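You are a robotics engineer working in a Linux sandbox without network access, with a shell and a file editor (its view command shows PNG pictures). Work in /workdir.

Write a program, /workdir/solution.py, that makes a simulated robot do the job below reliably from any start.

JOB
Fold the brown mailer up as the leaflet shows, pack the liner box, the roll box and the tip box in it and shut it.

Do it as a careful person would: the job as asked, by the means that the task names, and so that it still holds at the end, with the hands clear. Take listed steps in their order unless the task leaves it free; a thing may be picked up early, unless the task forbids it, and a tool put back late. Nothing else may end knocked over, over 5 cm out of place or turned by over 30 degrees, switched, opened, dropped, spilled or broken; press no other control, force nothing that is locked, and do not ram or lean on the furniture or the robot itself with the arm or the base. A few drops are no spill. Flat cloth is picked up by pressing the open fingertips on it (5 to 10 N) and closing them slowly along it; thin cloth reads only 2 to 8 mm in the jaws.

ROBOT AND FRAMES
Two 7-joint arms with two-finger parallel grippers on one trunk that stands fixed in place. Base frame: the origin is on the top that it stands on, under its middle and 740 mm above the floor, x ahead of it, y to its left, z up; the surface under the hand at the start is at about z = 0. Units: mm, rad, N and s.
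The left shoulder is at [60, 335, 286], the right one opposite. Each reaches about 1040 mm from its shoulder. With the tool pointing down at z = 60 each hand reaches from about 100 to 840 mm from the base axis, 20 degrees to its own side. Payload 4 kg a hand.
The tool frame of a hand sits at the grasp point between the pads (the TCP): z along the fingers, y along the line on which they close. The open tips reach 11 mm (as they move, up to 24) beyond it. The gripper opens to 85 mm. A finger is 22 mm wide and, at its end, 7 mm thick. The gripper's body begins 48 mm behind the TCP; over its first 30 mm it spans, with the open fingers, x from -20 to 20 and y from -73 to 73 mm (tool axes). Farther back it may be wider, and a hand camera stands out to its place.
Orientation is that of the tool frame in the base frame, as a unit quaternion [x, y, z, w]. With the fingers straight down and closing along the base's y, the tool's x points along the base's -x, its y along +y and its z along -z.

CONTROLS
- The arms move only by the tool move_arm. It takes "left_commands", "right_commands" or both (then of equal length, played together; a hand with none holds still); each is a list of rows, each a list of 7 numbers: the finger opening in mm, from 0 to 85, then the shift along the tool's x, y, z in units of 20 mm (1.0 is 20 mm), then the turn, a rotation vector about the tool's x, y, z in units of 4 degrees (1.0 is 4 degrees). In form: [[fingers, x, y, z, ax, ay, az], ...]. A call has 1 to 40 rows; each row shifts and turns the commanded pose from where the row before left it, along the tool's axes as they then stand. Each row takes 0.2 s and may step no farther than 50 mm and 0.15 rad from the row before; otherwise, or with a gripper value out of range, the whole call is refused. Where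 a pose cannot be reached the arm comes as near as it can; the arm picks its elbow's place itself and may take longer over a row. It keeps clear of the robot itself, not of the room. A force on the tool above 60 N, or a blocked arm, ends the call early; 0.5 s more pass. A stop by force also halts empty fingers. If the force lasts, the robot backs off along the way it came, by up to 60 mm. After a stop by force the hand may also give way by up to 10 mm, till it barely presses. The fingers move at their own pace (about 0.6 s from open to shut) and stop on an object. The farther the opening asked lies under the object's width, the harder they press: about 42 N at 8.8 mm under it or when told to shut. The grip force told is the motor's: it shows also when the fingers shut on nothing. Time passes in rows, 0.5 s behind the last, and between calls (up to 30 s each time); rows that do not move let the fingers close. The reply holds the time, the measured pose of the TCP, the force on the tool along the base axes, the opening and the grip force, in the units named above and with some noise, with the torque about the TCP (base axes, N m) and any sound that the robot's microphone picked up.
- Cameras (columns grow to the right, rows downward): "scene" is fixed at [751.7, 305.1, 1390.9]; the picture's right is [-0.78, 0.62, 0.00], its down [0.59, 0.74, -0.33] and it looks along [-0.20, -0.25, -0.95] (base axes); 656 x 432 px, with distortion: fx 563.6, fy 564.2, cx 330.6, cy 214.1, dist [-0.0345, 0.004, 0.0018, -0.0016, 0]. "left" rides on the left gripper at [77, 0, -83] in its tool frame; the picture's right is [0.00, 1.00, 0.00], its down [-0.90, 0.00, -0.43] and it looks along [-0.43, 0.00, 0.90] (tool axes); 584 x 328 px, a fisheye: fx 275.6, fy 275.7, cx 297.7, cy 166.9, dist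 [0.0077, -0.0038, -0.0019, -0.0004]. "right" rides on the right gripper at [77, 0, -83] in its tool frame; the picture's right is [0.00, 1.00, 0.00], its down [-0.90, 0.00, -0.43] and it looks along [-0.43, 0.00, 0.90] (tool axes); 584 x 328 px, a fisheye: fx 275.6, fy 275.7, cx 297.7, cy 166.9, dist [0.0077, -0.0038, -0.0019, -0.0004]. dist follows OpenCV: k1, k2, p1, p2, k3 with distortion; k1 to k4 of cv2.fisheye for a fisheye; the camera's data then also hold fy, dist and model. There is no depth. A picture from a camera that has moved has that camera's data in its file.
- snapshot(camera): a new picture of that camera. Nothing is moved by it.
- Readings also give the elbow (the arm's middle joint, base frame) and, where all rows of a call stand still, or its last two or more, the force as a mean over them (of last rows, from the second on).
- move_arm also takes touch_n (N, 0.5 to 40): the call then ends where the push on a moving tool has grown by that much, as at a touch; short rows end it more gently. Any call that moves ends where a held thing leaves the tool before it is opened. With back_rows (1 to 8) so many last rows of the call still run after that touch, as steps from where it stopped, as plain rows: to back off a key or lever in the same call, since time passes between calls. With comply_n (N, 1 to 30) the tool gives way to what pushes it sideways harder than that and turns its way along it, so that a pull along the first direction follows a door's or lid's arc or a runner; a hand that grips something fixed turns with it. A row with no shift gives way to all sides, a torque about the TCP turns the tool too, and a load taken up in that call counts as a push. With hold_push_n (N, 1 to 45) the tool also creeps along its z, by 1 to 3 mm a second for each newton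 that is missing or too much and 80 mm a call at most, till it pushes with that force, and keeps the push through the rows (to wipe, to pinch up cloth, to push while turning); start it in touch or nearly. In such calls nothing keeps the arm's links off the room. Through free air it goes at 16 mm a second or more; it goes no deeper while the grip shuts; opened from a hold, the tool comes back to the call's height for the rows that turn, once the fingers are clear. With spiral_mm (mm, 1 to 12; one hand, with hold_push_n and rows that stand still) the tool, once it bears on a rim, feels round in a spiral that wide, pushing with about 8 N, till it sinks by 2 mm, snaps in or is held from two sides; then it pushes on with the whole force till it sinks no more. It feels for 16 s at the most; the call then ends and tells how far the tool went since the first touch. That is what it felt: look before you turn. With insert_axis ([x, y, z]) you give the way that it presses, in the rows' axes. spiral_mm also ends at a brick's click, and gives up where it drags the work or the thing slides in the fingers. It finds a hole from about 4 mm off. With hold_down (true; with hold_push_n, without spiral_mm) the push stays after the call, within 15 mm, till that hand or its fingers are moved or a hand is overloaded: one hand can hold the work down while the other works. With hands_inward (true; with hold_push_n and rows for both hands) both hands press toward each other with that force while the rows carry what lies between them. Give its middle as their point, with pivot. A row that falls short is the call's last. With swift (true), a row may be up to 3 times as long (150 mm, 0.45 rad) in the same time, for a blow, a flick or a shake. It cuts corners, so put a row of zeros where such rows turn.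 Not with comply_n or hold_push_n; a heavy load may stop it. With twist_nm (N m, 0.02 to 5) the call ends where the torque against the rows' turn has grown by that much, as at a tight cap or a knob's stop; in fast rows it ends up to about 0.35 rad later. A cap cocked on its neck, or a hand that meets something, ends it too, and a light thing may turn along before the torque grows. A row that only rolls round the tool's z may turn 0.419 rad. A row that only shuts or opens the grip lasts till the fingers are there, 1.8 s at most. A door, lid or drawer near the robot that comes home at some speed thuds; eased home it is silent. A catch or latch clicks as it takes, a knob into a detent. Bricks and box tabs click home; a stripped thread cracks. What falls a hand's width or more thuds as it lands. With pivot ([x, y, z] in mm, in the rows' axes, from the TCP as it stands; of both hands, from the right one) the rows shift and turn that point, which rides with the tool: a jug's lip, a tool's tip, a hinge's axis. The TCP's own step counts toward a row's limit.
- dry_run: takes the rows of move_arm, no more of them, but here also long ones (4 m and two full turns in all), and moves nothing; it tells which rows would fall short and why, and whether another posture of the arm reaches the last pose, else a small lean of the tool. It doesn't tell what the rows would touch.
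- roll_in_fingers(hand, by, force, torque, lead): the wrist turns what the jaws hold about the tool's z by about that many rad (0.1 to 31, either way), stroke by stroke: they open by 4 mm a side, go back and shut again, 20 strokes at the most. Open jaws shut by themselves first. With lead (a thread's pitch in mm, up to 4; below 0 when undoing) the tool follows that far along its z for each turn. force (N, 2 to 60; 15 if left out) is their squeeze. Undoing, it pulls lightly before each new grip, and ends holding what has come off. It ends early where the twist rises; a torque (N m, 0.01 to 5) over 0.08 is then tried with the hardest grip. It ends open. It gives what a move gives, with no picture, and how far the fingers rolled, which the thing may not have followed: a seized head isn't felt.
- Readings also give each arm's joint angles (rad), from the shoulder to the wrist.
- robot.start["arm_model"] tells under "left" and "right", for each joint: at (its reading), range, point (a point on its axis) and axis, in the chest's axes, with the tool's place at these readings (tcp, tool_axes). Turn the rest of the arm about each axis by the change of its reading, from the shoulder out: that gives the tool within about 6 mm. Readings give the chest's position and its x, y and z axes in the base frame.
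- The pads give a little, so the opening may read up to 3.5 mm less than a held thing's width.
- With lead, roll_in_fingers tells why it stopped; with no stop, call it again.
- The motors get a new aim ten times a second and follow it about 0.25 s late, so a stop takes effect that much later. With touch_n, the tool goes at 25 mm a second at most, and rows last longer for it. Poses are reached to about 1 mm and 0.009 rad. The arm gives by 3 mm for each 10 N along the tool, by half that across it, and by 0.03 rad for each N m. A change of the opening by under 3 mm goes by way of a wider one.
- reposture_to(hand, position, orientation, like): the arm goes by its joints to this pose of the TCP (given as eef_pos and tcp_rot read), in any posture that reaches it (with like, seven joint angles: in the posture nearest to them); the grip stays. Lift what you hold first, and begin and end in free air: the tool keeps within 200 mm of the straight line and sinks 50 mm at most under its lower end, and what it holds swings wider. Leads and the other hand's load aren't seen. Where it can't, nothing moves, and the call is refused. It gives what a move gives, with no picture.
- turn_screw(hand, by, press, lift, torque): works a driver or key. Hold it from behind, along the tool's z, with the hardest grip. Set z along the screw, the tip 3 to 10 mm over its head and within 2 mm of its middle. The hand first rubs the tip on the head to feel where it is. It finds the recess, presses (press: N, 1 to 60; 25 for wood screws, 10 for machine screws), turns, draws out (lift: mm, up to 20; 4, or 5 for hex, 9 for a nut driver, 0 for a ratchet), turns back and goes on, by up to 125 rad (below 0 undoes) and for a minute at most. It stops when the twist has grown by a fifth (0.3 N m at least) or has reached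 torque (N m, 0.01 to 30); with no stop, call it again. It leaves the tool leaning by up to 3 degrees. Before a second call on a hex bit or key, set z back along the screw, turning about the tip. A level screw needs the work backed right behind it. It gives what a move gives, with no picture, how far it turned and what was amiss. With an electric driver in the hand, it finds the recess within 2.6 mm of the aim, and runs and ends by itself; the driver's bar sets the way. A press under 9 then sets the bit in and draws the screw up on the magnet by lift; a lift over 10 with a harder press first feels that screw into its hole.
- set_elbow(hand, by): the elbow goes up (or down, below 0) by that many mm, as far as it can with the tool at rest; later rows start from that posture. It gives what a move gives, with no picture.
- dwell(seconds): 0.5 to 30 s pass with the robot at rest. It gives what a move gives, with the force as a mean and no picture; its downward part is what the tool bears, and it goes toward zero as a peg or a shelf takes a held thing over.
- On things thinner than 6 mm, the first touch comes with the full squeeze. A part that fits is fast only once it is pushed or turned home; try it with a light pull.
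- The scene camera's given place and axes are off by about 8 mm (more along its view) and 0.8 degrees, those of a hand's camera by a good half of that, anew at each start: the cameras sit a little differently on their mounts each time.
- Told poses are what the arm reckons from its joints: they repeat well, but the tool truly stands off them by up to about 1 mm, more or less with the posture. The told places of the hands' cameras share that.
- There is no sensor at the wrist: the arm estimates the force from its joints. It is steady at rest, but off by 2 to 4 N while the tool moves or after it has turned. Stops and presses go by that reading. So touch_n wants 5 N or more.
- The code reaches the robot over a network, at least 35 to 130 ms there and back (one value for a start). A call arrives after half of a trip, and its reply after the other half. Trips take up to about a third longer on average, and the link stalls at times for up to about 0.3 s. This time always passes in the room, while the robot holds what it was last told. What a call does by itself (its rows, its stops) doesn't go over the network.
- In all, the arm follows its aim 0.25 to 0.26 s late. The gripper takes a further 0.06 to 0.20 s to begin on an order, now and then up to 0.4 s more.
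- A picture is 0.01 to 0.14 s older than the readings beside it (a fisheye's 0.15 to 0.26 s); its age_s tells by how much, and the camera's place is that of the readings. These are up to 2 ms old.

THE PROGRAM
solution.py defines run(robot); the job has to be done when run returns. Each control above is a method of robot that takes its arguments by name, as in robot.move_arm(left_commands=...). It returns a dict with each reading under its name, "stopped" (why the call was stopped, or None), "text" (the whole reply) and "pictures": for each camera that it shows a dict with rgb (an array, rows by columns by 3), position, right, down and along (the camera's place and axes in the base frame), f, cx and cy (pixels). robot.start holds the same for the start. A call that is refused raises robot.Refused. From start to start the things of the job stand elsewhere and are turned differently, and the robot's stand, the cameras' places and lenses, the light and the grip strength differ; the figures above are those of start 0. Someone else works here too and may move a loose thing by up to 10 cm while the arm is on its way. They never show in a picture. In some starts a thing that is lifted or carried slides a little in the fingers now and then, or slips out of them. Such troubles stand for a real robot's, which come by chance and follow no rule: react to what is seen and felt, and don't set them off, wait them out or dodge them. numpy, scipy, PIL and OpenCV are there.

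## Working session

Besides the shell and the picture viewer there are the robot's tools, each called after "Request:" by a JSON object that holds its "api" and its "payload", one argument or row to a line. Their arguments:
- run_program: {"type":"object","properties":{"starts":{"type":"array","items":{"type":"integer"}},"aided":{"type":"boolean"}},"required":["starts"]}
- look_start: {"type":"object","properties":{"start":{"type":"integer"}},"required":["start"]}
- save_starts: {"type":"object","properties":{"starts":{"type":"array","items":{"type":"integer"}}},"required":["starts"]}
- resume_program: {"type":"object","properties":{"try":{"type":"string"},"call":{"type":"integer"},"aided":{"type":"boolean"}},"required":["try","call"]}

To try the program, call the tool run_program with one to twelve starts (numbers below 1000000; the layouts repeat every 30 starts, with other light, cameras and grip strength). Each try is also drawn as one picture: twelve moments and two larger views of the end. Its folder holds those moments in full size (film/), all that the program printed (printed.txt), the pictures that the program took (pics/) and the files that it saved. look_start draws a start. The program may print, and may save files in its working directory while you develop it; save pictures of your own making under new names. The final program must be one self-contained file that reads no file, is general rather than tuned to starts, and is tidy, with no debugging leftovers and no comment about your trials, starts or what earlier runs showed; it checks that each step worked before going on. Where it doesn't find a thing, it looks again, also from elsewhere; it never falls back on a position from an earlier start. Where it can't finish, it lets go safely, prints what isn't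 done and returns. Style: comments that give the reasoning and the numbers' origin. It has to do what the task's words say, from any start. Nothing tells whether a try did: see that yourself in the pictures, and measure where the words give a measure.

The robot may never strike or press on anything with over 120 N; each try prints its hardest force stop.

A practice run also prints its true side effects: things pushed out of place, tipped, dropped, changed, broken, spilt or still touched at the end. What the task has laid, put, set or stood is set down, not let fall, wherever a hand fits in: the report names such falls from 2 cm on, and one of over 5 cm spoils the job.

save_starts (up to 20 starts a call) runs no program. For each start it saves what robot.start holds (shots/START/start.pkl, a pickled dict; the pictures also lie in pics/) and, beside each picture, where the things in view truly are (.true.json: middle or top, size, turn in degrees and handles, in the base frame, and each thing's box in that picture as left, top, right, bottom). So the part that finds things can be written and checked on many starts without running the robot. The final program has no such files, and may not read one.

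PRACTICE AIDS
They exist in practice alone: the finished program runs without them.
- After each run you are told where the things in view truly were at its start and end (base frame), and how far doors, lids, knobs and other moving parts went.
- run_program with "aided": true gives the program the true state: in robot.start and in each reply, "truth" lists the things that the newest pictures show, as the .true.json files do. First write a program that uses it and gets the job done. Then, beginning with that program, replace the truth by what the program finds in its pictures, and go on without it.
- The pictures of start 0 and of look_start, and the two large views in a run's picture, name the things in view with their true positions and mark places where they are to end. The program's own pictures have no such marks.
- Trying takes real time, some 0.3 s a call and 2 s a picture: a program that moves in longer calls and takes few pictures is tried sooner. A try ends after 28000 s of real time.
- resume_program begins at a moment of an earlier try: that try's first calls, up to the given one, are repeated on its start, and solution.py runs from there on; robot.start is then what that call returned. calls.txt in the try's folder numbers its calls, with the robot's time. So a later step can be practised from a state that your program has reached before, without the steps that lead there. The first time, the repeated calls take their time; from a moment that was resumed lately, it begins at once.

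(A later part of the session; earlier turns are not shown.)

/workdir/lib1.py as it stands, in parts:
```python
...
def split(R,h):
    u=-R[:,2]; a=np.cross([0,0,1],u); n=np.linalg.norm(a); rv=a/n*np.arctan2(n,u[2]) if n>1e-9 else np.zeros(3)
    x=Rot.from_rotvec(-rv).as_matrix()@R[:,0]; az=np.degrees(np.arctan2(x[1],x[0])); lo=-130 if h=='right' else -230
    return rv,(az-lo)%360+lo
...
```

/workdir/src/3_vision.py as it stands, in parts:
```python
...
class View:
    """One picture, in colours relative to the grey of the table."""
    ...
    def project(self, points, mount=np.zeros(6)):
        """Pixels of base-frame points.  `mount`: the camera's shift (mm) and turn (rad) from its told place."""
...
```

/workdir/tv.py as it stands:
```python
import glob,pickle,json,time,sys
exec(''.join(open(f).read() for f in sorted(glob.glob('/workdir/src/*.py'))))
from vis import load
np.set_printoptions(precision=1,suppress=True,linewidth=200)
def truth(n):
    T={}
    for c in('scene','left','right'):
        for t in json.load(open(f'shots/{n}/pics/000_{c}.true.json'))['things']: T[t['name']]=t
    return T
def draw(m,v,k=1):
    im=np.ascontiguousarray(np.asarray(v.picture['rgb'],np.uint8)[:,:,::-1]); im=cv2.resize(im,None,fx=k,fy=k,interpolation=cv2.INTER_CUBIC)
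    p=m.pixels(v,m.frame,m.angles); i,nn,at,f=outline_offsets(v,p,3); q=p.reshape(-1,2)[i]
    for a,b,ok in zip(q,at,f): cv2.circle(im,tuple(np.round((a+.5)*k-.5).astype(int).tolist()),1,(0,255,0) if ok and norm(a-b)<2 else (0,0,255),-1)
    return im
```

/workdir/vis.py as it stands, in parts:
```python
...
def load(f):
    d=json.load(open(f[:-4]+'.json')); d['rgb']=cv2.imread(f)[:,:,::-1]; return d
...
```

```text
truly, parts that move: brown mailer left lid wing turns from 90 (shut) to 0 (open) degrees: 0 at the start, 0 to 159.9 on the way, 94.2 at the end; brown mailer left back ear turns from 90 (shut) to 0 (open) degrees: 0 at the start, -32.4 to 146.3 on the way, 89.5 at the end; brown mailer lid turns from 90 (shut) to 0 (open) degrees: -0 at the start, -63.2 to 90.4 on the way, 90.4 at the end; brown mailer right front ear turns from 90 (shut) to 0 (open) degrees: -0 at the start, -41 to 150.6 on the way, 89.5 at the end; brown mailer back wall turns from 90 (shut) to 0 (open) degrees: -0 at the start, -0 to 148.2 on the way, 91.1 at the end; brown mailer tuck flap turns from 90 (shut) to 0 (open) degrees: -0 at the start, -1.3 to 117.9 on the way, 89.3 at the end; brown mailer left outer wall turns from 90 (shut) to 0 (open) degrees: -0 at the start, -0.1 to 90.4 on the way, 89.6 at the end; brown mailer left wall top turns from 90 (shut) to 0 (open) degrees: 0 at the start, -0.1 to 93.4 on the way, 90.5 at the end
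The mailer is folded, packed and shut.

start 89: the program ran to its end; ended at 1177 s after 353 calls; force stops 0; side effects: none; picture: runs/058_start89/film.png
truly, at the start (base frame, mm): brown mailer middle [391.0, -6.0, 2.0], turned 170.0 degrees; liner box middle [178.0, 243.0, 8.0], turned -19.0 degrees; brown mailer inside top [390.0, -10.0, 3.0], turned 170.0 degrees; roll box middle [373.0, 245.0, 8.0], turned -6.0 degrees; tip box middle [710.0, -311.0, 8.0], turned -115.0 degrees; brown mailer left back ear middle [494.0, -119.0, 2.0], turned to 0.0 degrees (shut 90.0, open 0.0); brown mailer back wall middle [374.0, -99.0, 2.0], turned to -0.0 degrees (shut 90.0, open 0.0); brown mailer left lid wing middle [470.0, -211.0, 2.0], turned to 0.0 degrees (shut 90.0, open 0.0); brown mailer lid middle [358.0, -191.0, 2.0], turned to -0.0 degrees (shut 90.0, open 0.0); brown mailer left outer wall middle [523.0, -29.0, 2.0], turned to -0.0 degrees (shut 90.0, open 0.0); brown mailer left wall top middle [561.0, -36.0, 2.0], turned to 0.0 degrees (shut 90.0, open 0.0); brown mailer left inner wall middle [599.0, -43.0, 2.0], turned to 0.0 degrees (shut 90.0, open 0.0); brown mailer tuck flap middle [343.0, -279.0, 2.0], turned to -0.0 degrees (shut 90.0, open 0.0); brown mailer right back ear middle [255.0, -77.0, 2.0], turned to 0.0 degrees (shut 90.0, open 0.0); brown mailer left front ear middle [526.0, 65.0, 2.0], turned to -0.0 degrees (shut 90.0, open 0.0); brown mailer right lid wing middle [247.0, -171.0, 2.0], turned to 0.0 degrees (shut 90.0, open 0.0)
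truly, at the end (base frame, mm): brown mailer middle [338.0, -3.0, 2.0], turned -92.0 degrees; brown mailer right wall top middle [335.0, -98.0, 73.0], turned to 89.0 degrees (shut 90.0, open 0.0); brown mailer left wall top middle [341.0, 92.0, 73.0], turned to 89.4 degrees (shut 90.0, open 0.0); brown mailer right lid wing middle [336.0, -88.0, 44.0], turned to 93.7 degrees (shut 90.0, open 0.0); brown mailer left lid wing middle [342.0, 82.0, 44.0], turned to 93.9 degrees (shut 90.0, open 0.0); brown mailer lid middle [338.0, -3.0, 71.0], turned to 90.6 degrees (shut 90.0, open 0.0); brown mailer right outer wall middle [335.0, -102.0, 37.0], turned to 89.6 degrees (shut 90.0, open 0.0); brown mailer right inner wall middle [335.0, -95.0, 38.0], turned to 90.5 degrees (shut 90.0, open 0.0); brown mailer left outer wall middle [342.0, 95.0, 37.0], turned to 89.6 degrees (shut 90.0, open 0.0); brown mailer left inner wall middle [341.0, 88.0, 38.0], turned to 90.1 degrees (shut 90.0, open 0.0); brown mailer tuck flap middle [282.0, -1.0, 37.0], turned to 89.1 degrees (shut 90.0, open 0.0); brown mailer front wall middle [279.0, -1.0, 37.0], turned to 89.2 degrees (shut 90.0, open 0.0); brown mailer back wall middle [396.0, -5.0, 37.0], turned to 91.1 degrees (shut 90.0, open 0.0)
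truly, parts that move: brown mailer left back ear turns from 90 (shut) to 0 (open) degrees: 0 at the start, -37.6 to 143.9 on the way, 89.5 at the end; brown mailer back wall turns from 90 (shut) to 0 (open) degrees: -0 at the start, -0 to 149.4 on the way, 91.1 at the end; brown mailer left lid wing turns from 90 (shut) to 0 (open) degrees: 0 at the start, 0 to 158.1 on the way, 93.9 at the end; brown mailer lid turns from 90 (shut) to 0 (open) degrees: -0 at the start, -63.4 to 90.6 on the way, 90.6 at the end; brown mailer left outer wall turns from 90 (shut) to 0 (open) degrees: -0 at the start, -0.1 to 90.4 on the way, 89.6 at the end; brown mailer left wall top turns from 90 (shut) to 0 (open) degrees: 0 at the start, -0.1 to 92.9 on the way, 89.4 at the end; brown mailer left inner wall turns from 90 (shut) to 0 (open) degrees: 0 at the start, -0.1 to 137.9 on the way, 90.1 at the end; brown mailer tuck flap turns from 90 (shut) to 0 (open) degrees: -0 at the start, -1.2 to 114.1 on the way, 89.1 at the end
The mailer is folded, packed and shut.

start 69: the program ran to its end; ended at 1209 s after 382 calls; force stops 0; side effects: none; picture: runs/058_start69/film.png
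truly, at the start (base frame, mm): brown mailer middle [493.0, -22.0, 2.0], turned 90.0 degrees; liner box middle [203.0, 329.0, 8.0], turned 93.0 degrees; brown mailer inside top [489.0, -22.0, 3.0], turned 90.0 degrees; roll box middle [274.0, 229.0, 8.0], turned -147.0 degrees; tip box middle [685.0, -145.0, 8.0], turned -156.0 degrees; brown mailer left back ear middle [399.0, -143.0, 2.0], turned to 0.0 degrees (shut 90.0, open 0.0); brown mailer left outer wall middle [493.0, -156.0, 2.0], turned to -0.0 degrees (shut 90.0, open 0.0); brown mailer back wall middle [398.0, -22.0, 2.0], turned to -0.0 degrees (shut 90.0, open 0.0); brown mailer left wall top middle [493.0, -195.0, 2.0], turned to 0.0 degrees (shut 90.0, open 0.0); brown mailer left inner wall middle [493.0, -233.0, 2.0], turned to 0.0 degrees (shut 90.0, open 0.0); brown mailer left front ear middle [586.0, -143.0, 2.0], turned to -0.0 degrees (shut 90.0, open 0.0); brown mailer left lid wing middle [305.0, -135.0, 2.0], turned to 0.0 degrees (shut 90.0, open 0.0); brown mailer right inner wall middle [492.0, 189.0, 2.0], turned to 0.0 degrees (shut 90.0, open 0.0); brown mailer front wall middle [587.0, -22.0, 2.0], turned to 0.0 degrees (shut 90.0, open 0.0); brown mailer lid middle [305.0, -22.0, 2.0], turned to -0.0 degrees (shut 90.0, open 0.0); brown mailer right wall top middle [493.0, 151.0, 2.0], turned to -0.0 degrees (shut 90.0, open 0.0)
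truly, at the end (base frame, mm): brown mailer right wall top middle [335.0, -101.0, 72.0], turned to 92.2 degrees (shut 90.0, open 0.0); brown mailer left wall top middle [341.0, 90.0, 73.0], turned to 89.0 degrees (shut 90.0, open 0.0); brown mailer right lid wing middle [336.0, -91.0, 45.0], turned to 93.9 degrees (shut 90.0, open 0.0); brown mailer left lid wing middle [341.0, 80.0, 45.0], turned to 93.1 degrees (shut 90.0, open 0.0); brown mailer lid middle [338.0, -5.0, 71.0], turned to 90.3 degrees (shut 90.0, open 0.0); brown mailer right outer wall middle [335.0, -104.0, 37.0], turned to 89.6 degrees (shut 90.0, open 0.0); brown mailer right inner wall middle [335.0, -97.0, 37.0], turned to 87.3 degrees (shut 90.0, open 0.0); brown mailer left outer wall middle [341.0, 93.0, 37.0], turned to 89.6 degrees (shut 90.0, open 0.0); brown mailer left inner wall middle [341.0, 86.0, 38.0], turned to 90.4 degrees (shut 90.0, open 0.0); brown mailer tuck flap middle [282.0, -4.0, 38.0], turned to 89.3 degrees (shut 90.0, open 0.0); brown mailer front wall middle [279.0, -4.0, 37.0], turned to 89.2 degrees (shut 90.0, open 0.0); brown mailer back wall middle [396.0, -7.0, 37.0], turned to 91.1 degrees (shut 90.0, open 0.0); leaflet middle [437.0, -507.0, 133.0], turned 151.0 degrees
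truly, parts that move: brown mailer left back ear turns from 90 (shut) to 0 (open) degrees: 0 at the start, -33.6 to 143.4 on the way, 89.5 at the end; brown mailer left outer wall turns from 90 (shut) to 0 (open) degrees: -0 at the start, -0.1 to 90.4 on the way, 89.6 at the end; brown mailer back wall turns from 90 (shut) to 0 (open) degrees: -0 at the start, -0 to 148.5 on the way, 91.1 at the end; brown mailer left wall top turns from 90 (shut) to 0 (open) degrees: 0 at the start, -0.1 to 93 on the way, 89 at the end; brown mailer left inner wall turns from 90 (shut) to 0 (open) degrees: 0 at the start, -0.1 to 135.8 on the way, 90.4 at the end; brown mailer left front ear turns from 90 (shut) to 0 (open) degrees: -0 at the start, -40.3 to 148.5 on the way, 89.5 at the end; brown mailer left lid wing turns from 90 (shut) to 0 (open) degrees: 0 at the start, 0 to 156.2 on the way, 93.1 at the end; brown mailer right inner wall turns from 90 (shut) to 0 (open) degrees: 0 at the start, 0 to 134.4 on the way, 87.3 at the end
The left side wall: a pose was out of reach
The mailer is folded, packed and shut.

start 76: the program ran to its end; ended at 1136 s after 350 calls; force stops 0; side effects: none; picture: runs/058_start76/film.png
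truly, at the start (base frame, mm): brown mailer middle [433.0, -4.0, 2.0], turned 167.0 degrees; liner box middle [147.0, 247.0, 8.0], turned 6.0 degrees; brown mailer inside top [432.0, -8.0, 3.0], turned 167.0 degrees; roll box middle [136.0, 10.0, 8.0], turned -66.0 degrees; tip box middle [685.0, -275.0, 8.0], turned -131.0 degrees; brown mailer left lid wing middle [502.0, -212.0, 2.0], turned to 0.0 degrees (shut 90.0, open 0.0); brown mailer front wall middle [454.0, 88.0, 2.0], turned to 0.0 degrees (shut 90.0, open 0.0); brown mailer left front ear middle [572.0, 60.0, 2.0], turned to -0.0 degrees (shut 90.0, open 0.0); brown mailer tuck flap middle [372.0, -274.0, 2.0], turned to -0.0 degrees (shut 90.0, open 0.0); brown mailer lid middle [392.0, -187.0, 2.0], turned to -0.0 degrees (shut 90.0, open 0.0); brown mailer left back ear middle [531.0, -122.0, 2.0], turned to 0.0 degrees (shut 90.0, open 0.0); brown mailer back wall middle [412.0, -96.0, 2.0], turned to -0.0 degrees (shut 90.0, open 0.0); brown mailer right front ear middle [336.0, 114.0, 2.0], turned to -0.0 degrees (shut 90.0, open 0.0); brown mailer left outer wall middle [564.0, -34.0, 2.0], turned to -0.0 degrees (shut 90.0, open 0.0); brown mailer left wall top middle [602.0, -43.0, 2.0], turned to 0.0 degrees (shut 90.0, open 0.0); brown mailer right lid wing middle [281.0, -162.0, 2.0], turned to 0.0 degrees (shut 90.0, open 0.0)
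truly, at the end (base frame, mm): brown mailer right wall top middle [339.0, -94.0, 72.0], turned to 91.7 degrees (shut 90.0, open 0.0); brown mailer left wall top middle [346.0, 96.0, 73.0], turned to 90.2 degrees (shut 90.0, open 0.0); brown mailer right lid wing middle [340.0, -85.0, 44.0], turned to 93.5 degrees (shut 90.0, open 0.0); brown mailer left lid wing middle [347.0, 86.0, 44.0], turned to 93.0 degrees (shut 90.0, open 0.0); brown mailer right outer wall middle [339.0, -98.0, 37.0], turned to 89.6 degrees (shut 90.0, open 0.0); brown mailer left outer wall middle [346.0, 99.0, 37.0], turned to 89.6 degrees (shut 90.0, open 0.0); brown mailer lid middle [343.0, 1.0, 71.0], turned to 90.6 degrees (shut 90.0, open 0.0); brown mailer left inner wall middle [346.0, 92.0, 38.0], turned to 89.3 degrees (shut 90.0, open 0.0); brown mailer right inner wall middle [339.0, -91.0, 37.0], turned to 87.7 degrees (shut 90.0, open 0.0); brown mailer tuck flap middle [286.0, 3.0, 37.0], turned to 89.1 degrees (shut 90.0, open 0.0); brown mailer front wall middle [283.0, 3.0, 37.0], turned to 89.2 degrees (shut 90.0, open 0.0); brown mailer back wall middle [401.0, -1.0, 37.0], turned to 91.1 degrees (shut 90.0, open 0.0)
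truly, parts that move: brown mailer left lid wing turns from 90 (shut) to 0 (open) degrees: 0 at the start, 0 to 156.2 on the way, 93 at the end; brown mailer front wall turns from 90 (shut) to 0 (open) degrees: 0 at the start, 0 to 149.9 on the way, 89.2 at the end; brown mailer left front ear turns from 90 (shut) to 0 (open) degrees: -0 at the start, -39.8 to 149.7 on the way, 89.5 at the end; brown mailer tuck flap turns from 90 (shut) to 0 (open) degrees: -0 at the start, -2.2 to 116.2 on the way, 89.1 at the end; brown mailer lid turns from 90 (shut) to 0 (open) degrees: -0 at the start, -61 to 90.6 on the way, 90.6 at the end; brown mailer left back ear turns from 90 (shut) to 0 (open) degrees: 0 at the start, -28.8 to 143.2 on the way, 89.5 at the end; brown mailer back wall turns from 90 (shut) to 0 (open) degrees: -0 at the start, -0 to 147.4 on the way, 91.1 at the end; brown mailer right front ear turns from 90 (shut) to 0 (open) degrees: -0 at the start, -39.8 to 150.3 on the way, 89.5 at the end
The mailer is folded, packed and shut.

start 80: the program ran to its end; ended at 1259 s after 388 calls; force stops 0; side effects: none; picture: runs/058_start80/film.png
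truly, at the start (base frame, mm): brown mailer middle [318.0, -115.0, 2.0], turned -114.0 degrees; liner box middle [179.0, 309.0, 8.0], turned -124.0 degrees; brown mailer inside top [321.0, -117.0, 3.0], turned -114.0 degrees; roll box middle [246.0, 234.0, 8.0], turned 46.0 degrees; tip box middle [611.0, -369.0, 8.0], turned 38.0 degrees; brown mailer right lid wing middle [443.0, -295.0, 2.0], turned to 0.0 degrees (shut 90.0, open 0.0); brown mailer lid middle [489.0, -191.0, 2.0], turned to -0.0 degrees (shut 90.0, open 0.0); brown mailer tuck flap middle [571.0, -227.0, 2.0], turned to -0.0 degrees (shut 90.0, open 0.0); brown mailer right back ear middle [354.0, -264.0, 2.0], turned to 0.0 degrees (shut 90.0, open 0.0); brown mailer back wall middle [404.0, -154.0, 2.0], turned to -0.0 degrees (shut 90.0, open 0.0); brown mailer left lid wing middle [535.0, -87.0, 2.0], turned to 0.0 degrees (shut 90.0, open 0.0); brown mailer right outer wall middle [263.0, -238.0, 2.0], turned to -0.0 degrees (shut 90.0, open 0.0); brown mailer left inner wall middle [403.0, 78.0, 2.0], turned to 0.0 degrees (shut 90.0, open 0.0); brown mailer right wall top middle [248.0, -273.0, 2.0], turned to 0.0 degrees (shut 90.0, open 0.0); brown mailer left back ear middle [452.0, -42.0, 2.0], turned to 0.0 degrees (shut 90.0, open 0.0); brown mailer right inner wall middle [232.0, -308.0, 2.0], turned to 0.0 degrees (shut 90.0, open 0.0)
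truly, at the end (base frame, mm): brown mailer left wall top middle [342.0, 100.0, 73.0], turned to 89.7 degrees (shut 90.0, open 0.0); brown mailer right wall top middle [333.0, -90.0, 72.0], turned to 92.2 degrees (shut 90.0, open 0.0); brown mailer left lid wing middle [342.0, 90.0, 44.0], turned to 94.2 degrees (shut 90.0, open 0.0); brown mailer right lid wing middle [334.0, -80.0, 44.0], turned to 94.5 degrees (shut 90.0, open 0.0); brown mailer lid middle [337.0, 5.0, 70.0], turned to 91.1 degrees (shut 90.0, open 0.0); brown mailer left outer wall middle [342.0, 104.0, 37.0], turned to 89.6 degrees (shut 90.0, open 0.0); brown mailer left inner wall middle [341.0, 96.0, 38.0], turned to 89.7 degrees (shut 90.0, open 0.0); brown mailer right outer wall middle [332.0, -93.0, 37.0], turned to 89.6 degrees (shut 90.0, open 0.0); brown mailer right inner wall middle [333.0, -86.0, 37.0], turned to 87.3 degrees (shut 90.0, open 0.0); brown mailer front wall middle [278.0, 8.0, 37.0], turned to 89.2 degrees (shut 90.0, open 0.0); brown mailer tuck flap middle [281.0, 8.0, 36.0], turned to 88.5 degrees (shut 90.0, open 0.0); brown mailer back wall middle [395.0, 2.0, 37.0], turned to 91.1 degrees (shut 90.0, open 0.0)
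truly, parts that move: brown mailer right lid wing turns from 90 (shut) to 0 (open) degrees: 0 at the start, 0 to 158.4 on the way, 94.5 at the end; brown mailer lid turns from 90 (shut) to 0 (open) degrees: -0 at the start, -62.4 to 91.1 on the way, 91.1 at the end; brown mailer tuck flap turns from 90 (shut) to 0 (open) degrees: -0 at the start, -1.6 to 115.2 on the way, 88.5 at the end; brown mailer right back ear turns from 90 (shut) to 0 (open) degrees: 0 at the start, -32.9 to 143.4 on the way, 89.5 at the end; brown mailer back wall turns from 90 (shut) to 0 (open) degrees: -0 at the start, -0 to 148.3 on the way, 91.1 at the end; brown mailer left lid wing turns from 90 (shut) to 0 (open) degrees: 0 at the start, 0 to 159 on the way, 94.2 at the end; brown mailer right outer wall turns from 90 (shut) to 0 (open) degrees: -0 at the start, -0.1 to 90.4 on the way, 89.6 at the end; brown mailer left inner wall turns from 90 (shut) to 0 (open) degrees: 0 at the start, 0 to 137.4 on the way, 89.7 at the end
Packing the liner box: missed the liner box
The mailer is folded, packed and shut.

start 68: the program ran to its end; ended at 1180 s after 381 calls; force stops 0; side effects: none; picture: runs/058_start68/film.png
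truly, at the start (base frame, mm): brown mailer middle [395.0, 87.0, 2.0], turned 150.0 degrees; liner box middle [179.0, 329.0, 8.0], turned 44.0 degrees; brown mailer inside top [393.0, 84.0, 3.0], turned 150.0 degrees; roll box middle [108.0, 94.0, 8.0], turned 88.0 degrees; tip box middle [659.0, -103.0, 8.0], turned -139.0 degrees; brown mailer left back ear middle [452.0, -55.0, 2.0], turned to 0.0 degrees (shut 90.0, open 0.0); brown mailer left lid wing middle [398.0, -132.0, 2.0], turned to 0.0 degrees (shut 90.0, open 0.0); brown mailer left outer wall middle [510.0, 19.0, 2.0], turned to -0.0 degrees (shut 90.0, open 0.0); brown mailer left wall top middle [544.0, 0.0, 2.0], turned to 0.0 degrees (shut 90.0, open 0.0); brown mailer back wall middle [347.0, 6.0, 2.0], turned to -0.0 degrees (shut 90.0, open 0.0); brown mailer left inner wall middle [577.0, -20.0, 2.0], turned to 0.0 degrees (shut 90.0, open 0.0); brown mailer lid middle [300.0, -75.0, 2.0], turned to -0.0 degrees (shut 90.0, open 0.0); brown mailer left front ear middle [547.0, 106.0, 2.0], turned to -0.0 degrees (shut 90.0, open 0.0); brown mailer tuck flap middle [255.0, -151.0, 2.0], turned to -0.0 degrees (shut 90.0, open 0.0); brown mailer right front ear middle [337.0, 229.0, 2.0], turned to -0.0 degrees (shut 90.0, open 0.0); brown mailer front wall middle [443.0, 168.0, 2.0], turned to 0.0 degrees (shut 90.0, open 0.0)
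truly, at the end (base frame, mm): brown mailer left wall top middle [343.0, 109.0, 73.0], turned to 89.6 degrees (shut 90.0, open 0.0); brown mailer right wall top middle [335.0, -81.0, 73.0], turned to 90.7 degrees (shut 90.0, open 0.0); brown mailer left lid wing middle [344.0, 99.0, 45.0], turned to 94.2 degrees (shut 90.0, open 0.0); brown mailer lid middle [339.0, 14.0, 71.0], turned to 90.2 degrees (shut 90.0, open 0.0); brown mailer right lid wing middle [336.0, -71.0, 45.0], turned to 94.1 degrees (shut 90.0, open 0.0); brown mailer left outer wall middle [344.0, 112.0, 37.0], turned to 89.6 degrees (shut 90.0, open 0.0); brown mailer left inner wall middle [343.0, 105.0, 38.0], turned to 89.8 degrees (shut 90.0, open 0.0); brown mailer right outer wall middle [335.0, -84.0, 37.0], turned to 89.6 degrees (shut 90.0, open 0.0); brown mailer right inner wall middle [335.0, -77.0, 37.0], turned to 88.7 degrees (shut 90.0, open 0.0); brown mailer tuck flap middle [283.0, 17.0, 38.0], turned to 89.5 degrees (shut 90.0, open 0.0); brown mailer front wall middle [280.0, 17.0, 37.0], turned to 89.2 degrees (shut 90.0, open 0.0); brown mailer back wall middle [398.0, 11.0, 37.0], turned to 91.1 degrees (shut 90.0, open 0.0); leaflet middle [482.0, -460.0, 133.0], turned 164.0 degrees
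truly, parts that move: brown mailer left back ear turns from 90 (shut) to 0 (open) degrees: 0 at the start, -29.2 to 144.6 on the way, 89.5 at the end; brown mailer left lid wing turns from 90 (shut) to 0 (open) degrees: 0 at the start, 0 to 159.1 on the way, 94.2 at the end; brown mailer left outer wall turns from 90 (shut) to 0 (open) degrees: -0 at the start, -0.1 to 90.4 on the way, 89.6 at the end; brown mailer left wall top turns from 90 (shut) to 0 (open) degrees: 0 at the start, 0 to 93.5 on the way, 89.6 at the end; brown mailer back wall turns from 90 (shut) to 0 (open) degrees: -0 at the start, -0 to 147.5 on the way, 91.1 at the end; brown mailer left inner wall turns from 90 (shut) to 0 (open) degrees: 0 at the start, -0.1 to 137.1 on the way, 89.8 at the end; brown mailer lid turns from 90 (shut) to 0 (open) degrees: -0 at the start, -62.4 to 90.2 on the way, 90.2 at the end; brown mailer left front ear turns from 90 (shut) to 0 (open) degrees: -0 at the start, -39.1 to 151.5 on the way, 89.6 at the end
The mailer is folded, packed and shut.

start 70: the program ran to its end; ended at 1146 s after 353 calls; force stops 0; side effects: none; picture: runs/058_start70/film.png
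truly, at the start (base frame, mm): brown mailer middle [465.0, -42.0, 2.0], turned 44.0 degrees; liner box middle [71.0, 118.0, 8.0], turned 22.0 degrees; brown mailer inside top [462.0, -39.0, 3.0], turned 44.0 degrees; roll box middle [192.0, 316.0, 8.0], turned 73.0 degrees; tip box middle [633.0, -209.0, 8.0], turned -43.0 degrees; brown mailer left front ear middle [441.0, -193.0, 2.0], turned to -0.0 degrees (shut 90.0, open 0.0); brown mailer front wall middle [530.0, -110.0, 2.0], turned to 0.0 degrees (shut 90.0, open 0.0); brown mailer left outer wall middle [368.0, -135.0, 2.0], turned to -0.0 degrees (shut 90.0, open 0.0); brown mailer left wall top middle [340.0, -161.0, 2.0], turned to 0.0 degrees (shut 90.0, open 0.0); brown mailer left inner wall middle [312.0, -188.0, 2.0], turned to 0.0 degrees (shut 90.0, open 0.0); brown mailer right front ear middle [617.0, -25.0, 2.0], turned to -0.0 degrees (shut 90.0, open 0.0); brown mailer right lid wing middle [417.0, 172.0, 2.0], turned to 0.0 degrees (shut 90.0, open 0.0); brown mailer right back ear middle [488.0, 109.0, 2.0], turned to 0.0 degrees (shut 90.0, open 0.0); brown mailer left back ear middle [312.0, -59.0, 2.0], turned to 0.0 degrees (shut 90.0, open 0.0); brown mailer lid middle [335.0, 94.0, 2.0], turned to -0.0 degrees (shut 90.0, open 0.0); brown mailer back wall middle [399.0, 26.0, 2.0], turned to -0.0 degrees (shut 90.0, open 0.0)
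truly, at the end (base frame, mm): brown mailer right wall top middle [336.0, -110.0, 72.0], turned to 92.2 degrees (shut 90.0, open 0.0); brown mailer left wall top middle [341.0, 81.0, 72.0], turned to 91.0 degrees (shut 90.0, open 0.0); brown mailer right lid wing middle [337.0, -100.0, 45.0], turned to 93.4 degrees (shut 90.0, open 0.0); brown mailer lid middle [338.0, -15.0, 71.0], turned to 90.2 degrees (shut 90.0, open 0.0); brown mailer right outer wall middle [336.0, -113.0, 37.0], turned to 89.6 degrees (shut 90.0, open 0.0); brown mailer left lid wing middle [341.0, 71.0, 45.0], turned to 93.9 degrees (shut 90.0, open 0.0); brown mailer right inner wall middle [336.0, -106.0, 37.0], turned to 87.2 degrees (shut 90.0, open 0.0); brown mailer left outer wall middle [341.0, 84.0, 37.0], turned to 89.6 degrees (shut 90.0, open 0.0); brown mailer left inner wall middle [341.0, 77.0, 37.0], turned to 88.4 degrees (shut 90.0, open 0.0); brown mailer tuck flap middle [282.0, -13.0, 38.0], turned to 89.5 degrees (shut 90.0, open 0.0); brown mailer front wall middle [279.0, -13.0, 37.0], turned to 89.2 degrees (shut 90.0, open 0.0); brown mailer back wall middle [397.0, -16.0, 37.0], turned to 91.1 degrees (shut 90.0, open 0.0)
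truly, parts that move: brown mailer left front ear turns from 90 (shut) to 0 (open) degrees: -0 at the start, -36.9 to 152.2 on the way, 89.5 at the end; brown mailer front wall turns from 90 (shut) to 0 (open) degrees: 0 at the start, 0 to 149.2 on the way, 89.2 at the end; brown mailer left outer wall turns from 90 (shut) to 0 (open) degrees: -0 at the start, -0.1 to 90.4 on the way, 89.6 at the end; brown mailer left wall top turns from 90 (shut) to 0 (open) degrees: 0 at the start, -0.1 to 93.8 on the way, 91 at the end; brown mailer left inner wall turns from 90 (shut) to 0 (open) degrees: 0 at the start, -0.1 to 137.4 on the way, 88.4 at the end; brown mailer right front ear turns from 90 (shut) to 0 (open) degrees: -0 at the start, -36.9 to 149 on the way, 89.5 at the end; brown mailer right lid wing turns from 90 (shut) to 0 (open) degrees: 0 at the start, 0 to 156.6 on the way, 93.4 at the end; brown mailer right back ear turns from 90 (shut) to 0 (open) degrees: 0 at the start, -30.5 to 142.8 on the way, 89.5 at the end
The mailer is folded, packed and shut.

start 81: the program ran to its end; ended at 1149 s after 346 calls; force stops 0; side effects: none; picture: runs/058_start81/film.png
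truly, at the start (base frame, mm): brown mailer middle [416.0, 159.0, 2.0], turned 130.0 degrees; liner box middle [39.0, 121.0, 8.0], turned 95.0 degrees; brown mailer inside top [413.0, 156.0, 3.0], turned 130.0 degrees; roll box middle [192.0, 385.0, 8.0], turned 0.0 degrees; tip box middle [668.0, -297.0, 8.0], turned 50.0 degrees; brown mailer left inner wall middle [553.0, -2.0, 2.0], turned to 0.0 degrees (shut 90.0, open 0.0); brown mailer left wall top middle [528.0, 27.0, 2.0], turned to 0.0 degrees (shut 90.0, open 0.0); brown mailer left back ear middle [424.0, 6.0, 2.0], turned to 0.0 degrees (shut 90.0, open 0.0); brown mailer left outer wall middle [503.0, 57.0, 2.0], turned to -0.0 degrees (shut 90.0, open 0.0); brown mailer left lid wing middle [347.0, -49.0, 2.0], turned to 0.0 degrees (shut 90.0, open 0.0); brown mailer left front ear middle [565.0, 127.0, 2.0], turned to -0.0 degrees (shut 90.0, open 0.0); brown mailer right front ear middle [408.0, 312.0, 2.0], turned to -0.0 degrees (shut 90.0, open 0.0); brown mailer back wall middle [344.0, 97.0, 2.0], turned to -0.0 degrees (shut 90.0, open 0.0); brown mailer front wall middle [488.0, 220.0, 2.0], turned to -0.0 degrees (shut 90.0, open 0.0); brown mailer lid middle [273.0, 37.0, 2.0], turned to -0.0 degrees (shut 90.0, open 0.0); brown mailer right wall top middle [304.0, 290.0, 2.0], turned to 0.0 degrees (shut 90.0, open 0.0)
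truly, at the end (base frame, mm): brown mailer middle [337.0, 12.0, 2.0], turned -92.0 degrees; brown mailer left wall top middle [341.0, 107.0, 73.0], turned to 90.5 degrees (shut 90.0, open 0.0); brown mailer right wall top middle [333.0, -83.0, 72.0], turned to 91.8 degrees (shut 90.0, open 0.0); brown mailer left lid wing middle [342.0, 97.0, 44.0], turned to 93.5 degrees (shut 90.0, open 0.0); brown mailer lid middle [337.0, 12.0, 71.0], turned to 90.6 degrees (shut 90.0, open 0.0); brown mailer right lid wing middle [334.0, -73.0, 44.0], turned to 94.1 degrees (shut 90.0, open 0.0); brown mailer left outer wall middle [341.0, 110.0, 37.0], turned to 89.6 degrees (shut 90.0, open 0.0); brown mailer left inner wall middle [341.0, 103.0, 38.0], turned to 88.9 degrees (shut 90.0, open 0.0); brown mailer right outer wall middle [333.0, -87.0, 37.0], turned to 89.6 degrees (shut 90.0, open 0.0); brown mailer right inner wall middle [333.0, -80.0, 37.0], turned to 87.6 degrees (shut 90.0, open 0.0); brown mailer tuck flap middle [281.0, 14.0, 37.0], turned to 89.0 degrees (shut 90.0, open 0.0); brown mailer front wall middle [278.0, 14.0, 37.0], turned to 89.1 degrees (shut 90.0, open 0.0); brown mailer back wall middle [395.0, 9.0, 37.0], turned to 91.1 degrees (shut 90.0, open 0.0); leaflet middle [533.0, -459.0, 133.0], turned 152.0 degrees
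truly, parts that move: brown mailer left inner wall turns from 90 (shut) to 0 (open) degrees: 0 at the start, -0.1 to 137.3 on the way, 88.9 at the end; brown mailer left wall top turns from 90 (shut) to 0 (open) degrees: 0 at the start, -0.1 to 94 on the way, 90.5 at the end; brown mailer left back ear turns from 90 (shut) to 0 (open) degrees: 0 at the start, -32.8 to 144.1 on the way, 89.5 at the end; brown mailer left outer wall turns from 90 (shut) to 0 (open) degrees: -0 at the start, -0.1 to 90.4 on the way, 89.6 at the end; brown mailer left lid wing turns from 90 (shut) to 0 (open) degrees: 0 at the start, 0 to 157.2 on the way, 93.5 at the end; brown mailer left front ear turns from 90 (shut) to 0 (open) degrees: -0 at the start, -38.3 to 149.5 on the way, 89.5 at the end; brown mailer right front ear turns from 90 (shut) to 0 (open) degrees: -0 at the start, -38.3 to 149.8 on the way, 89.5 at the end; brown mailer back wall turns from 90 (shut) to 0 (open) degrees: -0 at the start, -0 to 148.3 on the way, 91.1 at the end
The mailer is folded, packed and shut.

start 87: the program ran to its end; ended at 1134 s after 355 calls; force stops 0; side effects: none; picture: runs/058_start87/film.png
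truly, at the start (base frame, mm): brown mailer middle [315.0, -7.0, 2.0], turned -126.0 degrees; liner box middle [215.0, 253.0, 8.0], turned -14.0 degrees; brown mailer inside top [318.0, -10.0, 3.0], turned -126.0 degrees; roll box middle [52.0, 146.0, 8.0], turned 5.0 degrees; tip box middle [642.0, -301.0, 8.0], turned 150.0 degrees; brown mailer tuck flap middle [539.0, -169.0, 2.0], turned to -0.0 degrees (shut 90.0, open 0.0); brown mailer lid middle [467.0, -117.0, 2.0], turned to -0.0 degrees (shut 90.0, open 0.0); brown mailer left lid wing middle [533.0, -25.0, 2.0], turned to 0.0 degrees (shut 90.0, open 0.0); brown mailer right lid wing middle [400.0, -209.0, 2.0], turned to 0.0 degrees (shut 90.0, open 0.0); brown mailer back wall middle [391.0, -63.0, 2.0], turned to -0.0 degrees (shut 90.0, open 0.0); brown mailer left inner wall middle [438.0, 164.0, 2.0], turned to -0.0 degrees (shut 90.0, open 0.0); brown mailer left wall top middle [416.0, 133.0, 2.0], turned to -0.0 degrees (shut 90.0, open 0.0); brown mailer left back ear middle [461.0, 37.0, 2.0], turned to 0.0 degrees (shut 90.0, open 0.0); brown mailer right back ear middle [319.0, -160.0, 2.0], turned to 0.0 degrees (shut 90.0, open 0.0); brown mailer left outer wall middle [393.0, 101.0, 2.0], turned to -0.0 degrees (shut 90.0, open 0.0); brown mailer left front ear middle [310.0, 146.0, 2.0], turned to -0.0 degrees (shut 90.0, open 0.0)
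truly, at the end (base frame, mm): brown mailer middle [340.0, 10.0, 2.0], turned -92.0 degrees; brown mailer left wall top middle [343.0, 105.0, 73.0], turned to 90.6 degrees (shut 90.0, open 0.0); brown mailer right wall top middle [336.0, -85.0, 72.0], turned to 91.9 degrees (shut 90.0, open 0.0); brown mailer left lid wing middle [344.0, 95.0, 45.0], turned to 93.8 degrees (shut 90.0, open 0.0); brown mailer lid middle [340.0, 10.0, 71.0], turned to 90.5 degrees (shut 90.0, open 0.0); brown mailer right lid wing middle [337.0, -75.0, 44.0], turned to 93.3 degrees (shut 90.0, open 0.0); brown mailer left outer wall middle [344.0, 108.0, 37.0], turned to 89.6 degrees (shut 90.0, open 0.0); brown mailer left inner wall middle [343.0, 101.0, 38.0], turned to 88.8 degrees (shut 90.0, open 0.0); brown mailer right outer wall middle [336.0, -88.0, 37.0], turned to 89.6 degrees (shut 90.0, open 0.0); brown mailer right inner wall middle [336.0, -81.0, 37.0], turned to 87.5 degrees (shut 90.0, open 0.0); brown mailer tuck flap middle [283.0, 12.0, 37.0], turned to 89.2 degrees (shut 90.0, open 0.0); brown mailer front wall middle [280.0, 12.0, 37.0], turned to 89.0 degrees (shut 90.0, open 0.0); brown mailer back wall middle [398.0, 8.0, 37.0], turned to 91.1 degrees (shut 90.0, open 0.0)
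truly, parts that move: brown mailer tuck flap turns from 90 (shut) to 0 (open) degrees: -0 at the start, -2.1 to 116.3 on the way, 89.2 at the end; brown mailer lid turns from 90 (shut) to 0 (open) degrees: -0 at the start, -61 to 90.5 on the way, 90.5 at the end; brown mailer left lid wing turns from 90 (shut) to 0 (open) degrees: 0 at the start, 0 to 157.3 on the way, 93.8 at the end; brown mailer right lid wing turns from 90 (shut) to 0 (open) degrees: 0 at the start, 0 to 156.6 on the way, 93.3 at the end; brown mailer back wall turns from 90 (shut) to 0 (open) degrees: -0 at the start, -0 to 147.3 on the way, 91.1 at the end; brown mailer left inner wall turns from 90 (shut) to 0 (open) degrees: -0 at the start, -0.1 to 137 on the way, 88.8 at the end; brown mailer left wall top turns from 90 (shut) to 0 (open) degrees: -0 at the start, -0.1 to 93.6 on the way, 90.6 at the end; brown mailer left back ear turns from 90 (shut) to 0 (open) degrees: 0 at the start, -28.2 to 143.5 on the way, 89.5 at the end
The mailer is folded, packed and shut.

start 66: the program ran to its end; ended at 1240 s after 384 calls; force stops 0; side effects: none; picture: runs/058_start66/film.png
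truly, at the start (base frame, mm): brown mailer middle [414.0, -127.0, 2.0], turned 145.0 degrees; liner box middle [183.0, 171.0, 8.0], turned 65.0 degrees; brown mailer inside top [412.0, -130.0, 3.0], turned 145.0 degrees; roll box middle [110.0, -41.0, 8.0], turned -137.0 degrees; tip box middle [682.0, -257.0, 8.0], turned 100.0 degrees; leaflet middle [462.0, -593.0, 133.0], turned 152.0 degrees; brown mailer left lid wing middle [398.0, -345.0, 2.0], turned to 0.0 degrees (shut 90.0, open 0.0); brown mailer right front ear middle [369.0, 20.0, 2.0], turned to -0.0 degrees (shut 90.0, open 0.0); brown mailer left back ear middle [459.0, -273.0, 2.0], turned to 0.0 degrees (shut 90.0, open 0.0); brown mailer left inner wall middle [586.0, -249.0, 2.0], turned to 0.0 degrees (shut 90.0, open 0.0); brown mailer left wall top middle [555.0, -227.0, 2.0], turned to 0.0 degrees (shut 90.0, open 0.0); brown mailer right wall top middle [273.0, -26.0, 2.0], turned to 0.0 degrees (shut 90.0, open 0.0); brown mailer right outer wall middle [305.0, -49.0, 2.0], turned to -0.0 degrees (shut 90.0, open 0.0); brown mailer right inner wall middle [242.0, -4.0, 2.0], turned to 0.0 degrees (shut 90.0, open 0.0); brown mailer front wall middle [469.0, -50.0, 2.0], turned to 0.0 degrees (shut 90.0, open 0.0); brown mailer left outer wall middle [523.0, -204.0, 2.0], turned to -0.0 degrees (shut 90.0, open 0.0)
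truly, at the end (base frame, mm): brown mailer middle [338.0, 9.0, 2.0], turned -92.0 degrees; brown mailer left wall top middle [342.0, 104.0, 73.0], turned to 90.7 degrees (shut 90.0, open 0.0); brown mailer right wall top middle [335.0, -87.0, 72.0], turned to 91.1 degrees (shut 90.0, open 0.0); brown mailer left lid wing middle [342.0, 93.0, 44.0], turned to 94.3 degrees (shut 90.0, open 0.0); brown mailer lid middle [338.0, 9.0, 71.0], turned to 90.7 degrees (shut 90.0, open 0.0); brown mailer right lid wing middle [336.0, -76.0, 44.0], turned to 94.4 degrees (shut 90.0, open 0.0); brown mailer left outer wall middle [342.0, 107.0, 37.0], turned to 89.6 degrees (shut 90.0, open 0.0); brown mailer left inner wall middle [341.0, 100.0, 38.0], turned to 88.8 degrees (shut 90.0, open 0.0); brown mailer right outer wall middle [335.0, -90.0, 37.0], turned to 89.6 degrees (shut 90.0, open 0.0); brown mailer right inner wall middle [335.0, -83.0, 37.0], turned to 88.3 degrees (shut 90.0, open 0.0); brown mailer tuck flap middle [282.0, 10.0, 37.0], turned to 88.9 degrees (shut 90.0, open 0.0); brown mailer front wall middle [279.0, 11.0, 37.0], turned to 89.2 degrees (shut 90.0, open 0.0); brown mailer back wall middle [397.0, 6.0, 37.0], turned to 91.1 degrees (shut 90.0, open 0.0)
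truly, parts that move: brown mailer left lid wing turns from 90 (shut) to 0 (open) degrees: 0 at the start, -0.7 to 158.2 on the way, 94.3 at the end; brown mailer right front ear turns from 90 (shut) to 0 (open) degrees: -0 at the start, -40.6 to 148.9 on the way, 89.5 at the end; brown mailer left back ear turns from 90 (shut) to 0 (open) degrees: 0 at the start, -29.4 to 144.9 on the way, 89.5 at the end; brown mailer left inner wall turns from 90 (shut) to 0 (open) degrees: 0 at the start, -0.1 to 137.8 on the way, 88.8 at the end; brown mailer left wall top turns from 90 (shut) to 0 (open) degrees: 0 at the start, -0.1 to 93.9 on the way, 90.7 at the end; brown mailer right wall top turns from 90 (shut) to 0 (open) degrees: 0 at the start, 0 to 93.2 on the way, 91.1 at the end; brown mailer right outer wall turns from 90 (shut) to 0 (open) degrees: -0 at the start, -0.1 to 90.4 on the way, 89.6 at the end; brown mailer right inner wall turns from 90 (shut) to 0 (open) degrees: 0 at the start, 0 to 137.2 on the way, 88.3 at the end
The mailer is folded, packed and shut.
```

```bash
cd /workdir && ls runs/058_start84/pics | grep png | tr '\n' ' '; cat > chk.py <<'EOF'
# montage: for each run, the last hand picture before the wings were folded (boxes in the mailer) and the end scene
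import sys,glob,json,numpy as np,cv2
exec(open('/workdir/tv.py').read())
rows=[]
for d in sorted(glob.glob(f'runs/{sys.argv[1]}_start*')):
    ps=sorted(glob.glob(d+'/pics/*_right.png')); 
    # the watches after packing: wing, wing, tuck, lid -> take the one before them
    pick=ps[-int(sys.argv[2]) if len(sys.argv)>2 else -5]
    J=json.load(open(pick[:-3]+'json')); im=cv2.imread(pick); J['rgb']=im[...,::-1]; J.setdefault('model','fisheye')
    v=View('right',J); c=v.project(np.array([[338.,0,20]]))[0].astype(int)
    pad=cv2.copyMakeBorder(im,200,200,200,200,cv2.BORDER_CONSTANT); a=cv2.resize(pad[c[1]+200-60:c[1]+200+60,c[0]+200-85:c[0]+200+85],(255,180),interpolation=cv2.INTER_CUBIC)
    e=cv2.imread(sorted(glob.glob(d+'/film/*.png'))[-1]); e=cv2.resize(e,(273,180),interpolation=cv2.INTER_AREA)
    t=np.hstack([a,e]); cv2.putText(t,d.split('start')[1],(4,18),0,.6,(0,255,255),2); rows.append(t)
while len(rows)%3: rows.append(0*rows[0])
cv2.imwrite(f'chk_{sys.argv[1]}.png',np.vstack([np.hstack(rows[i:i+3]) for i in range(0,len(rows),3)]))
EOF
python chk.py 058
```

```text
000_left.png 000_right.png 000_scene.png 009_left.png 010_right.png 017_left.png 018_right.png 024_left.png 025_right.png 026_scene.png 034_left.png 035_right.png 044_right.png 062_left.png 063_right.png 079_left.png 080_right.png 094_left.png 095_right.png 119_left.png 120_right.png 145_left.png 146_right.png 179_left.png 180_right.png 213_left.png 214_right.png 244_left.png 245_right.png 266_left.png 267_right.png 275_right.png 289_right.png 294_right.png 310_right.png 314_right.png 329_right.png 334_left.png 335_right.png 353_left.png 354_right.png 373_left.png 374_right.png 391_left.png 392_right.png 413_left.png 414_right.png 
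```

View /workdir/chk_058.png

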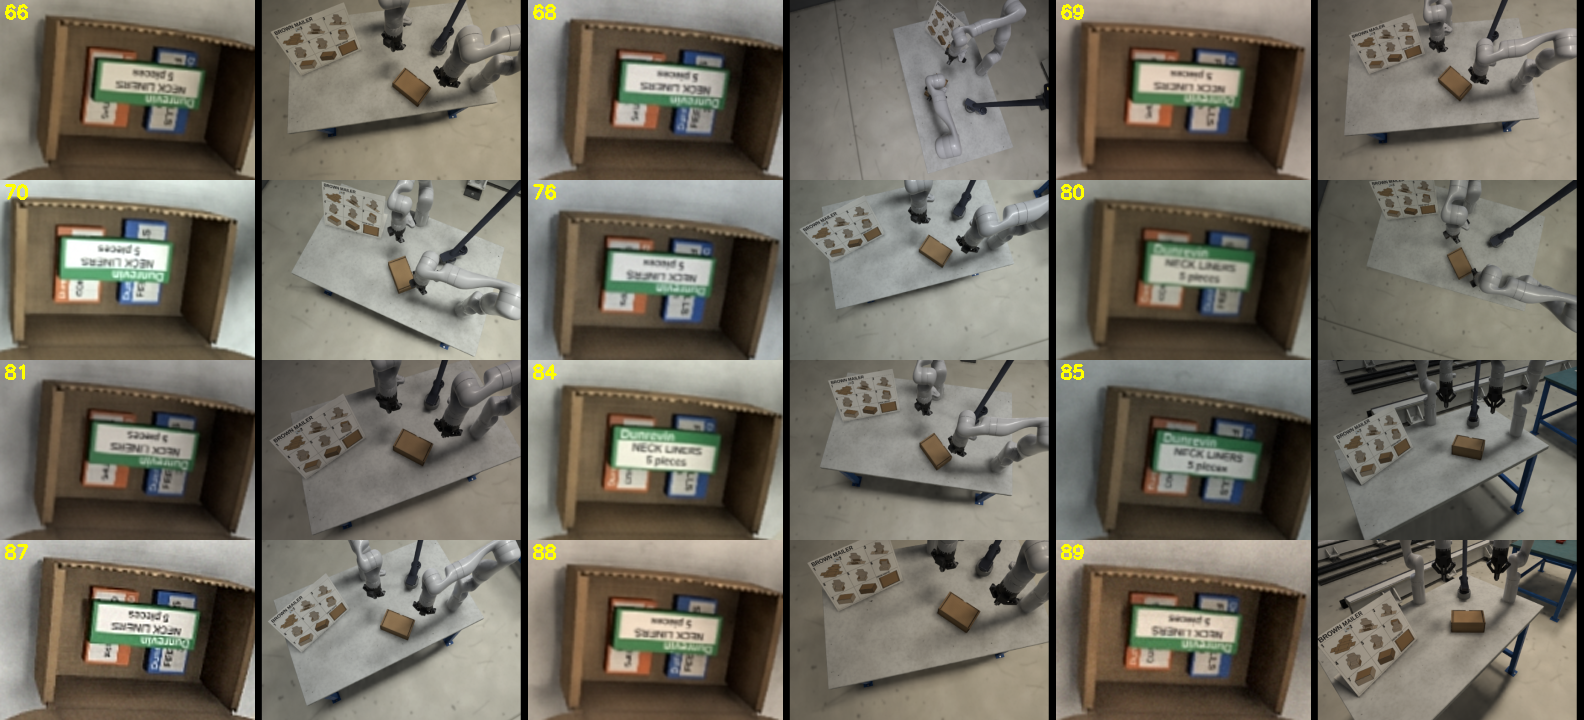

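```bash
cd /workdir; cat runs/058_start85/printed.txt; sed -n 150,235p runs/058_start85/calls.txt | tr '\n' ';'; echo; ls runs/058_start85/film runs/058_start85/pics | grep png | tr '\n' ' '; grep -n "force on the tool" runs/054_start*/log.txt | cut -c1-260
```

```text
The left side wall: stopped in row 3 (right hand): the force on the tool passed its limit at 60 N (the readings are from after the stop); the commanded pose is now the measured one
The mailer is folded, packed and shut.
150 524.3 s move_arm;151 528.1 s move_arm;152 530.5 s move_arm;153 541.0 s dwell;154 543.2 s move_arm;155 555.6 s reposture_to;156 558.7 s move_arm;157 561.7 s move_arm;158 564.4 s move_arm;159 574.9 s dwell;160 577.1 s move_arm;161 579.5 s move_arm;162 583.9 s reposture_to;163 586.1 s move_arm;164 587.5 s move_arm;165 588.3 s move_arm;166 589.9 s move_arm;167 591.5 s move_arm;168 593.8 s move_arm;169 595.2 s move_arm;170 596.0 s move_arm;171 598.1 s move_arm;172 601.0 s move_arm;173 605.9 s reposture_to;174 607.0 s reposture_to;175 607.0 s snapshot;176 607.1 s snapshot;177 611.2 s move_arm;178 613.3 s move_arm;179 618.3 s move_arm;180 620.4 s move_arm;181 626.5 s move_arm;182 629.7 s move_arm;183 633.5 s move_arm;184 635.5 s move_arm;185 637.7 s move_arm;186 638.5 s move_arm;187 642.1 s move_arm;188 644.2 s move_arm;189 647.1 s move_arm;190 651.6 s move_arm;191 654.0 s move_arm;192 656.7 s move_arm;193 658.7 s move_arm;194 659.9 s move_arm;195 662.1 s move_arm;196 663.6 s move_arm;197 664.4 s move_arm;198 666.2 s move_arm;199 668.0 s move_arm;200 670.3 s move_arm;201 671.4 s reposture_to;202 673.1 s reposture_to;203 673.1 s snapshot;204 673.2 s snapshot;205 677.4 s move_arm;206 679.5 s move_arm;207 683.3 s move_arm;208 686.5 s move_arm;209 688.8 s move_arm;210 692.7 s move_arm;211 694.9 s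 move_arm;212 696.8 s move_arm;213 698.8 s move_arm;214 699.5 s move_arm;215 701.9 s move_arm;216 704.5 s move_arm;217 708.0 s reposture_to;218 710.1 s reposture_to;219 710.2 s snapshot;220 710.3 s snapshot;221 713.9 s move_arm;222 715.7 s move_arm;223 717.9 s move_arm;224 722.0 s move_arm;225 726.6 s move_arm;226 729.0 s move_arm;227 731.6 s move_arm;228 733.6 s move_arm;229 734.9 s move_arm;230 738.1 s move_arm;231 740.3 s move_arm;232 741.9 s move_arm;233 743.9 s move_arm;234 745.3 s move_arm;235 746.9 s move_arm;
00_0s.png 01_57s.png 02_87s.png 03_137s.png 04_200s.png 05_258s.png 06_370s.png 07_477s.png 08_673s.png 09_936s.png 10_1043s.png 11_1216s.png 000_left.png 000_right.png 000_scene.png 009_left.png 010_right.png 017_left.png 018_right.png 024_left.png 025_right.png 026_scene.png 034_left.png 035_right.png 046_right.png 064_left.png 065_right.png 081_left.png 082_right.png 096_left.png 097_right.png 121_left.png 122_right.png 147_left.png 148_right.png 180_left.png 181_right.png 214_left.png 215_right.png 244_left.png 245_right.png 261_left.png 262_right.png 283_left.png 284_right.png 298_right.png 312_right.png 317_right.png 332_right.png 337_right.png 351_right.png 357_left.png 358_right.png 376_left.png 377_right.png 395_left.png 396_right.png 414_left.png 415_right.png 435_left.png 436_right.png runs/054_start37/log.txt:178:#227 L[-90 -19  46] F[1 1 2] g10 R[100  19   9] F[-1 -2 12] g10 fold_side | M[4 5 y2] RIW 91 RWT 89  TEXT heard: click, click stopped in row 5 (right hand): the force on the tool passed its limit at 62 N (the readings are from afte
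runs/054_start37/log.txt:179:The right side wall: stopped in row 5 (right hand): the force on the tool passed its limit at 62 N (the readings are from after the stop); the commanded pose is now the measured one
runs/054_start47/log.txt:149:#195 L[-98  17   9] F[ 6  0 20] g10 R[29 -9  6] F[ 4 -1  6] !l sw-15 fold_side | M[-3 3 y-1] LIW 91 LWT 90  TEXT heard: click, click stopped in row 5 (left hand): the force on the tool passed its limit at 70 N (the readings are fro
runs/054_start47/log.txt:150:The left side wall: stopped in row 5 (left hand): the force on the tool passed its limit at 70 N (the readings are from after the stop); the commanded pose is now the measured one
```

```bash
cd /workdir && echo "def run(robot): dev(robot)" > stub.py && ./mk stub.py && cat sm
```

```text
#!/bin/bash
# sm [prefix]: only the notable lines of a run's logs
cd /workdir
./lg $1 | grep -E "^#####|^===|^END|ABORT|REFUSED|TEXT|DRY|^[A-Z][a-z]+[ a-zA-Z]*: |^While|^pack |FIT 0\.[0-7]|Traceback|Error" | cut -c1-${2:-210}
```

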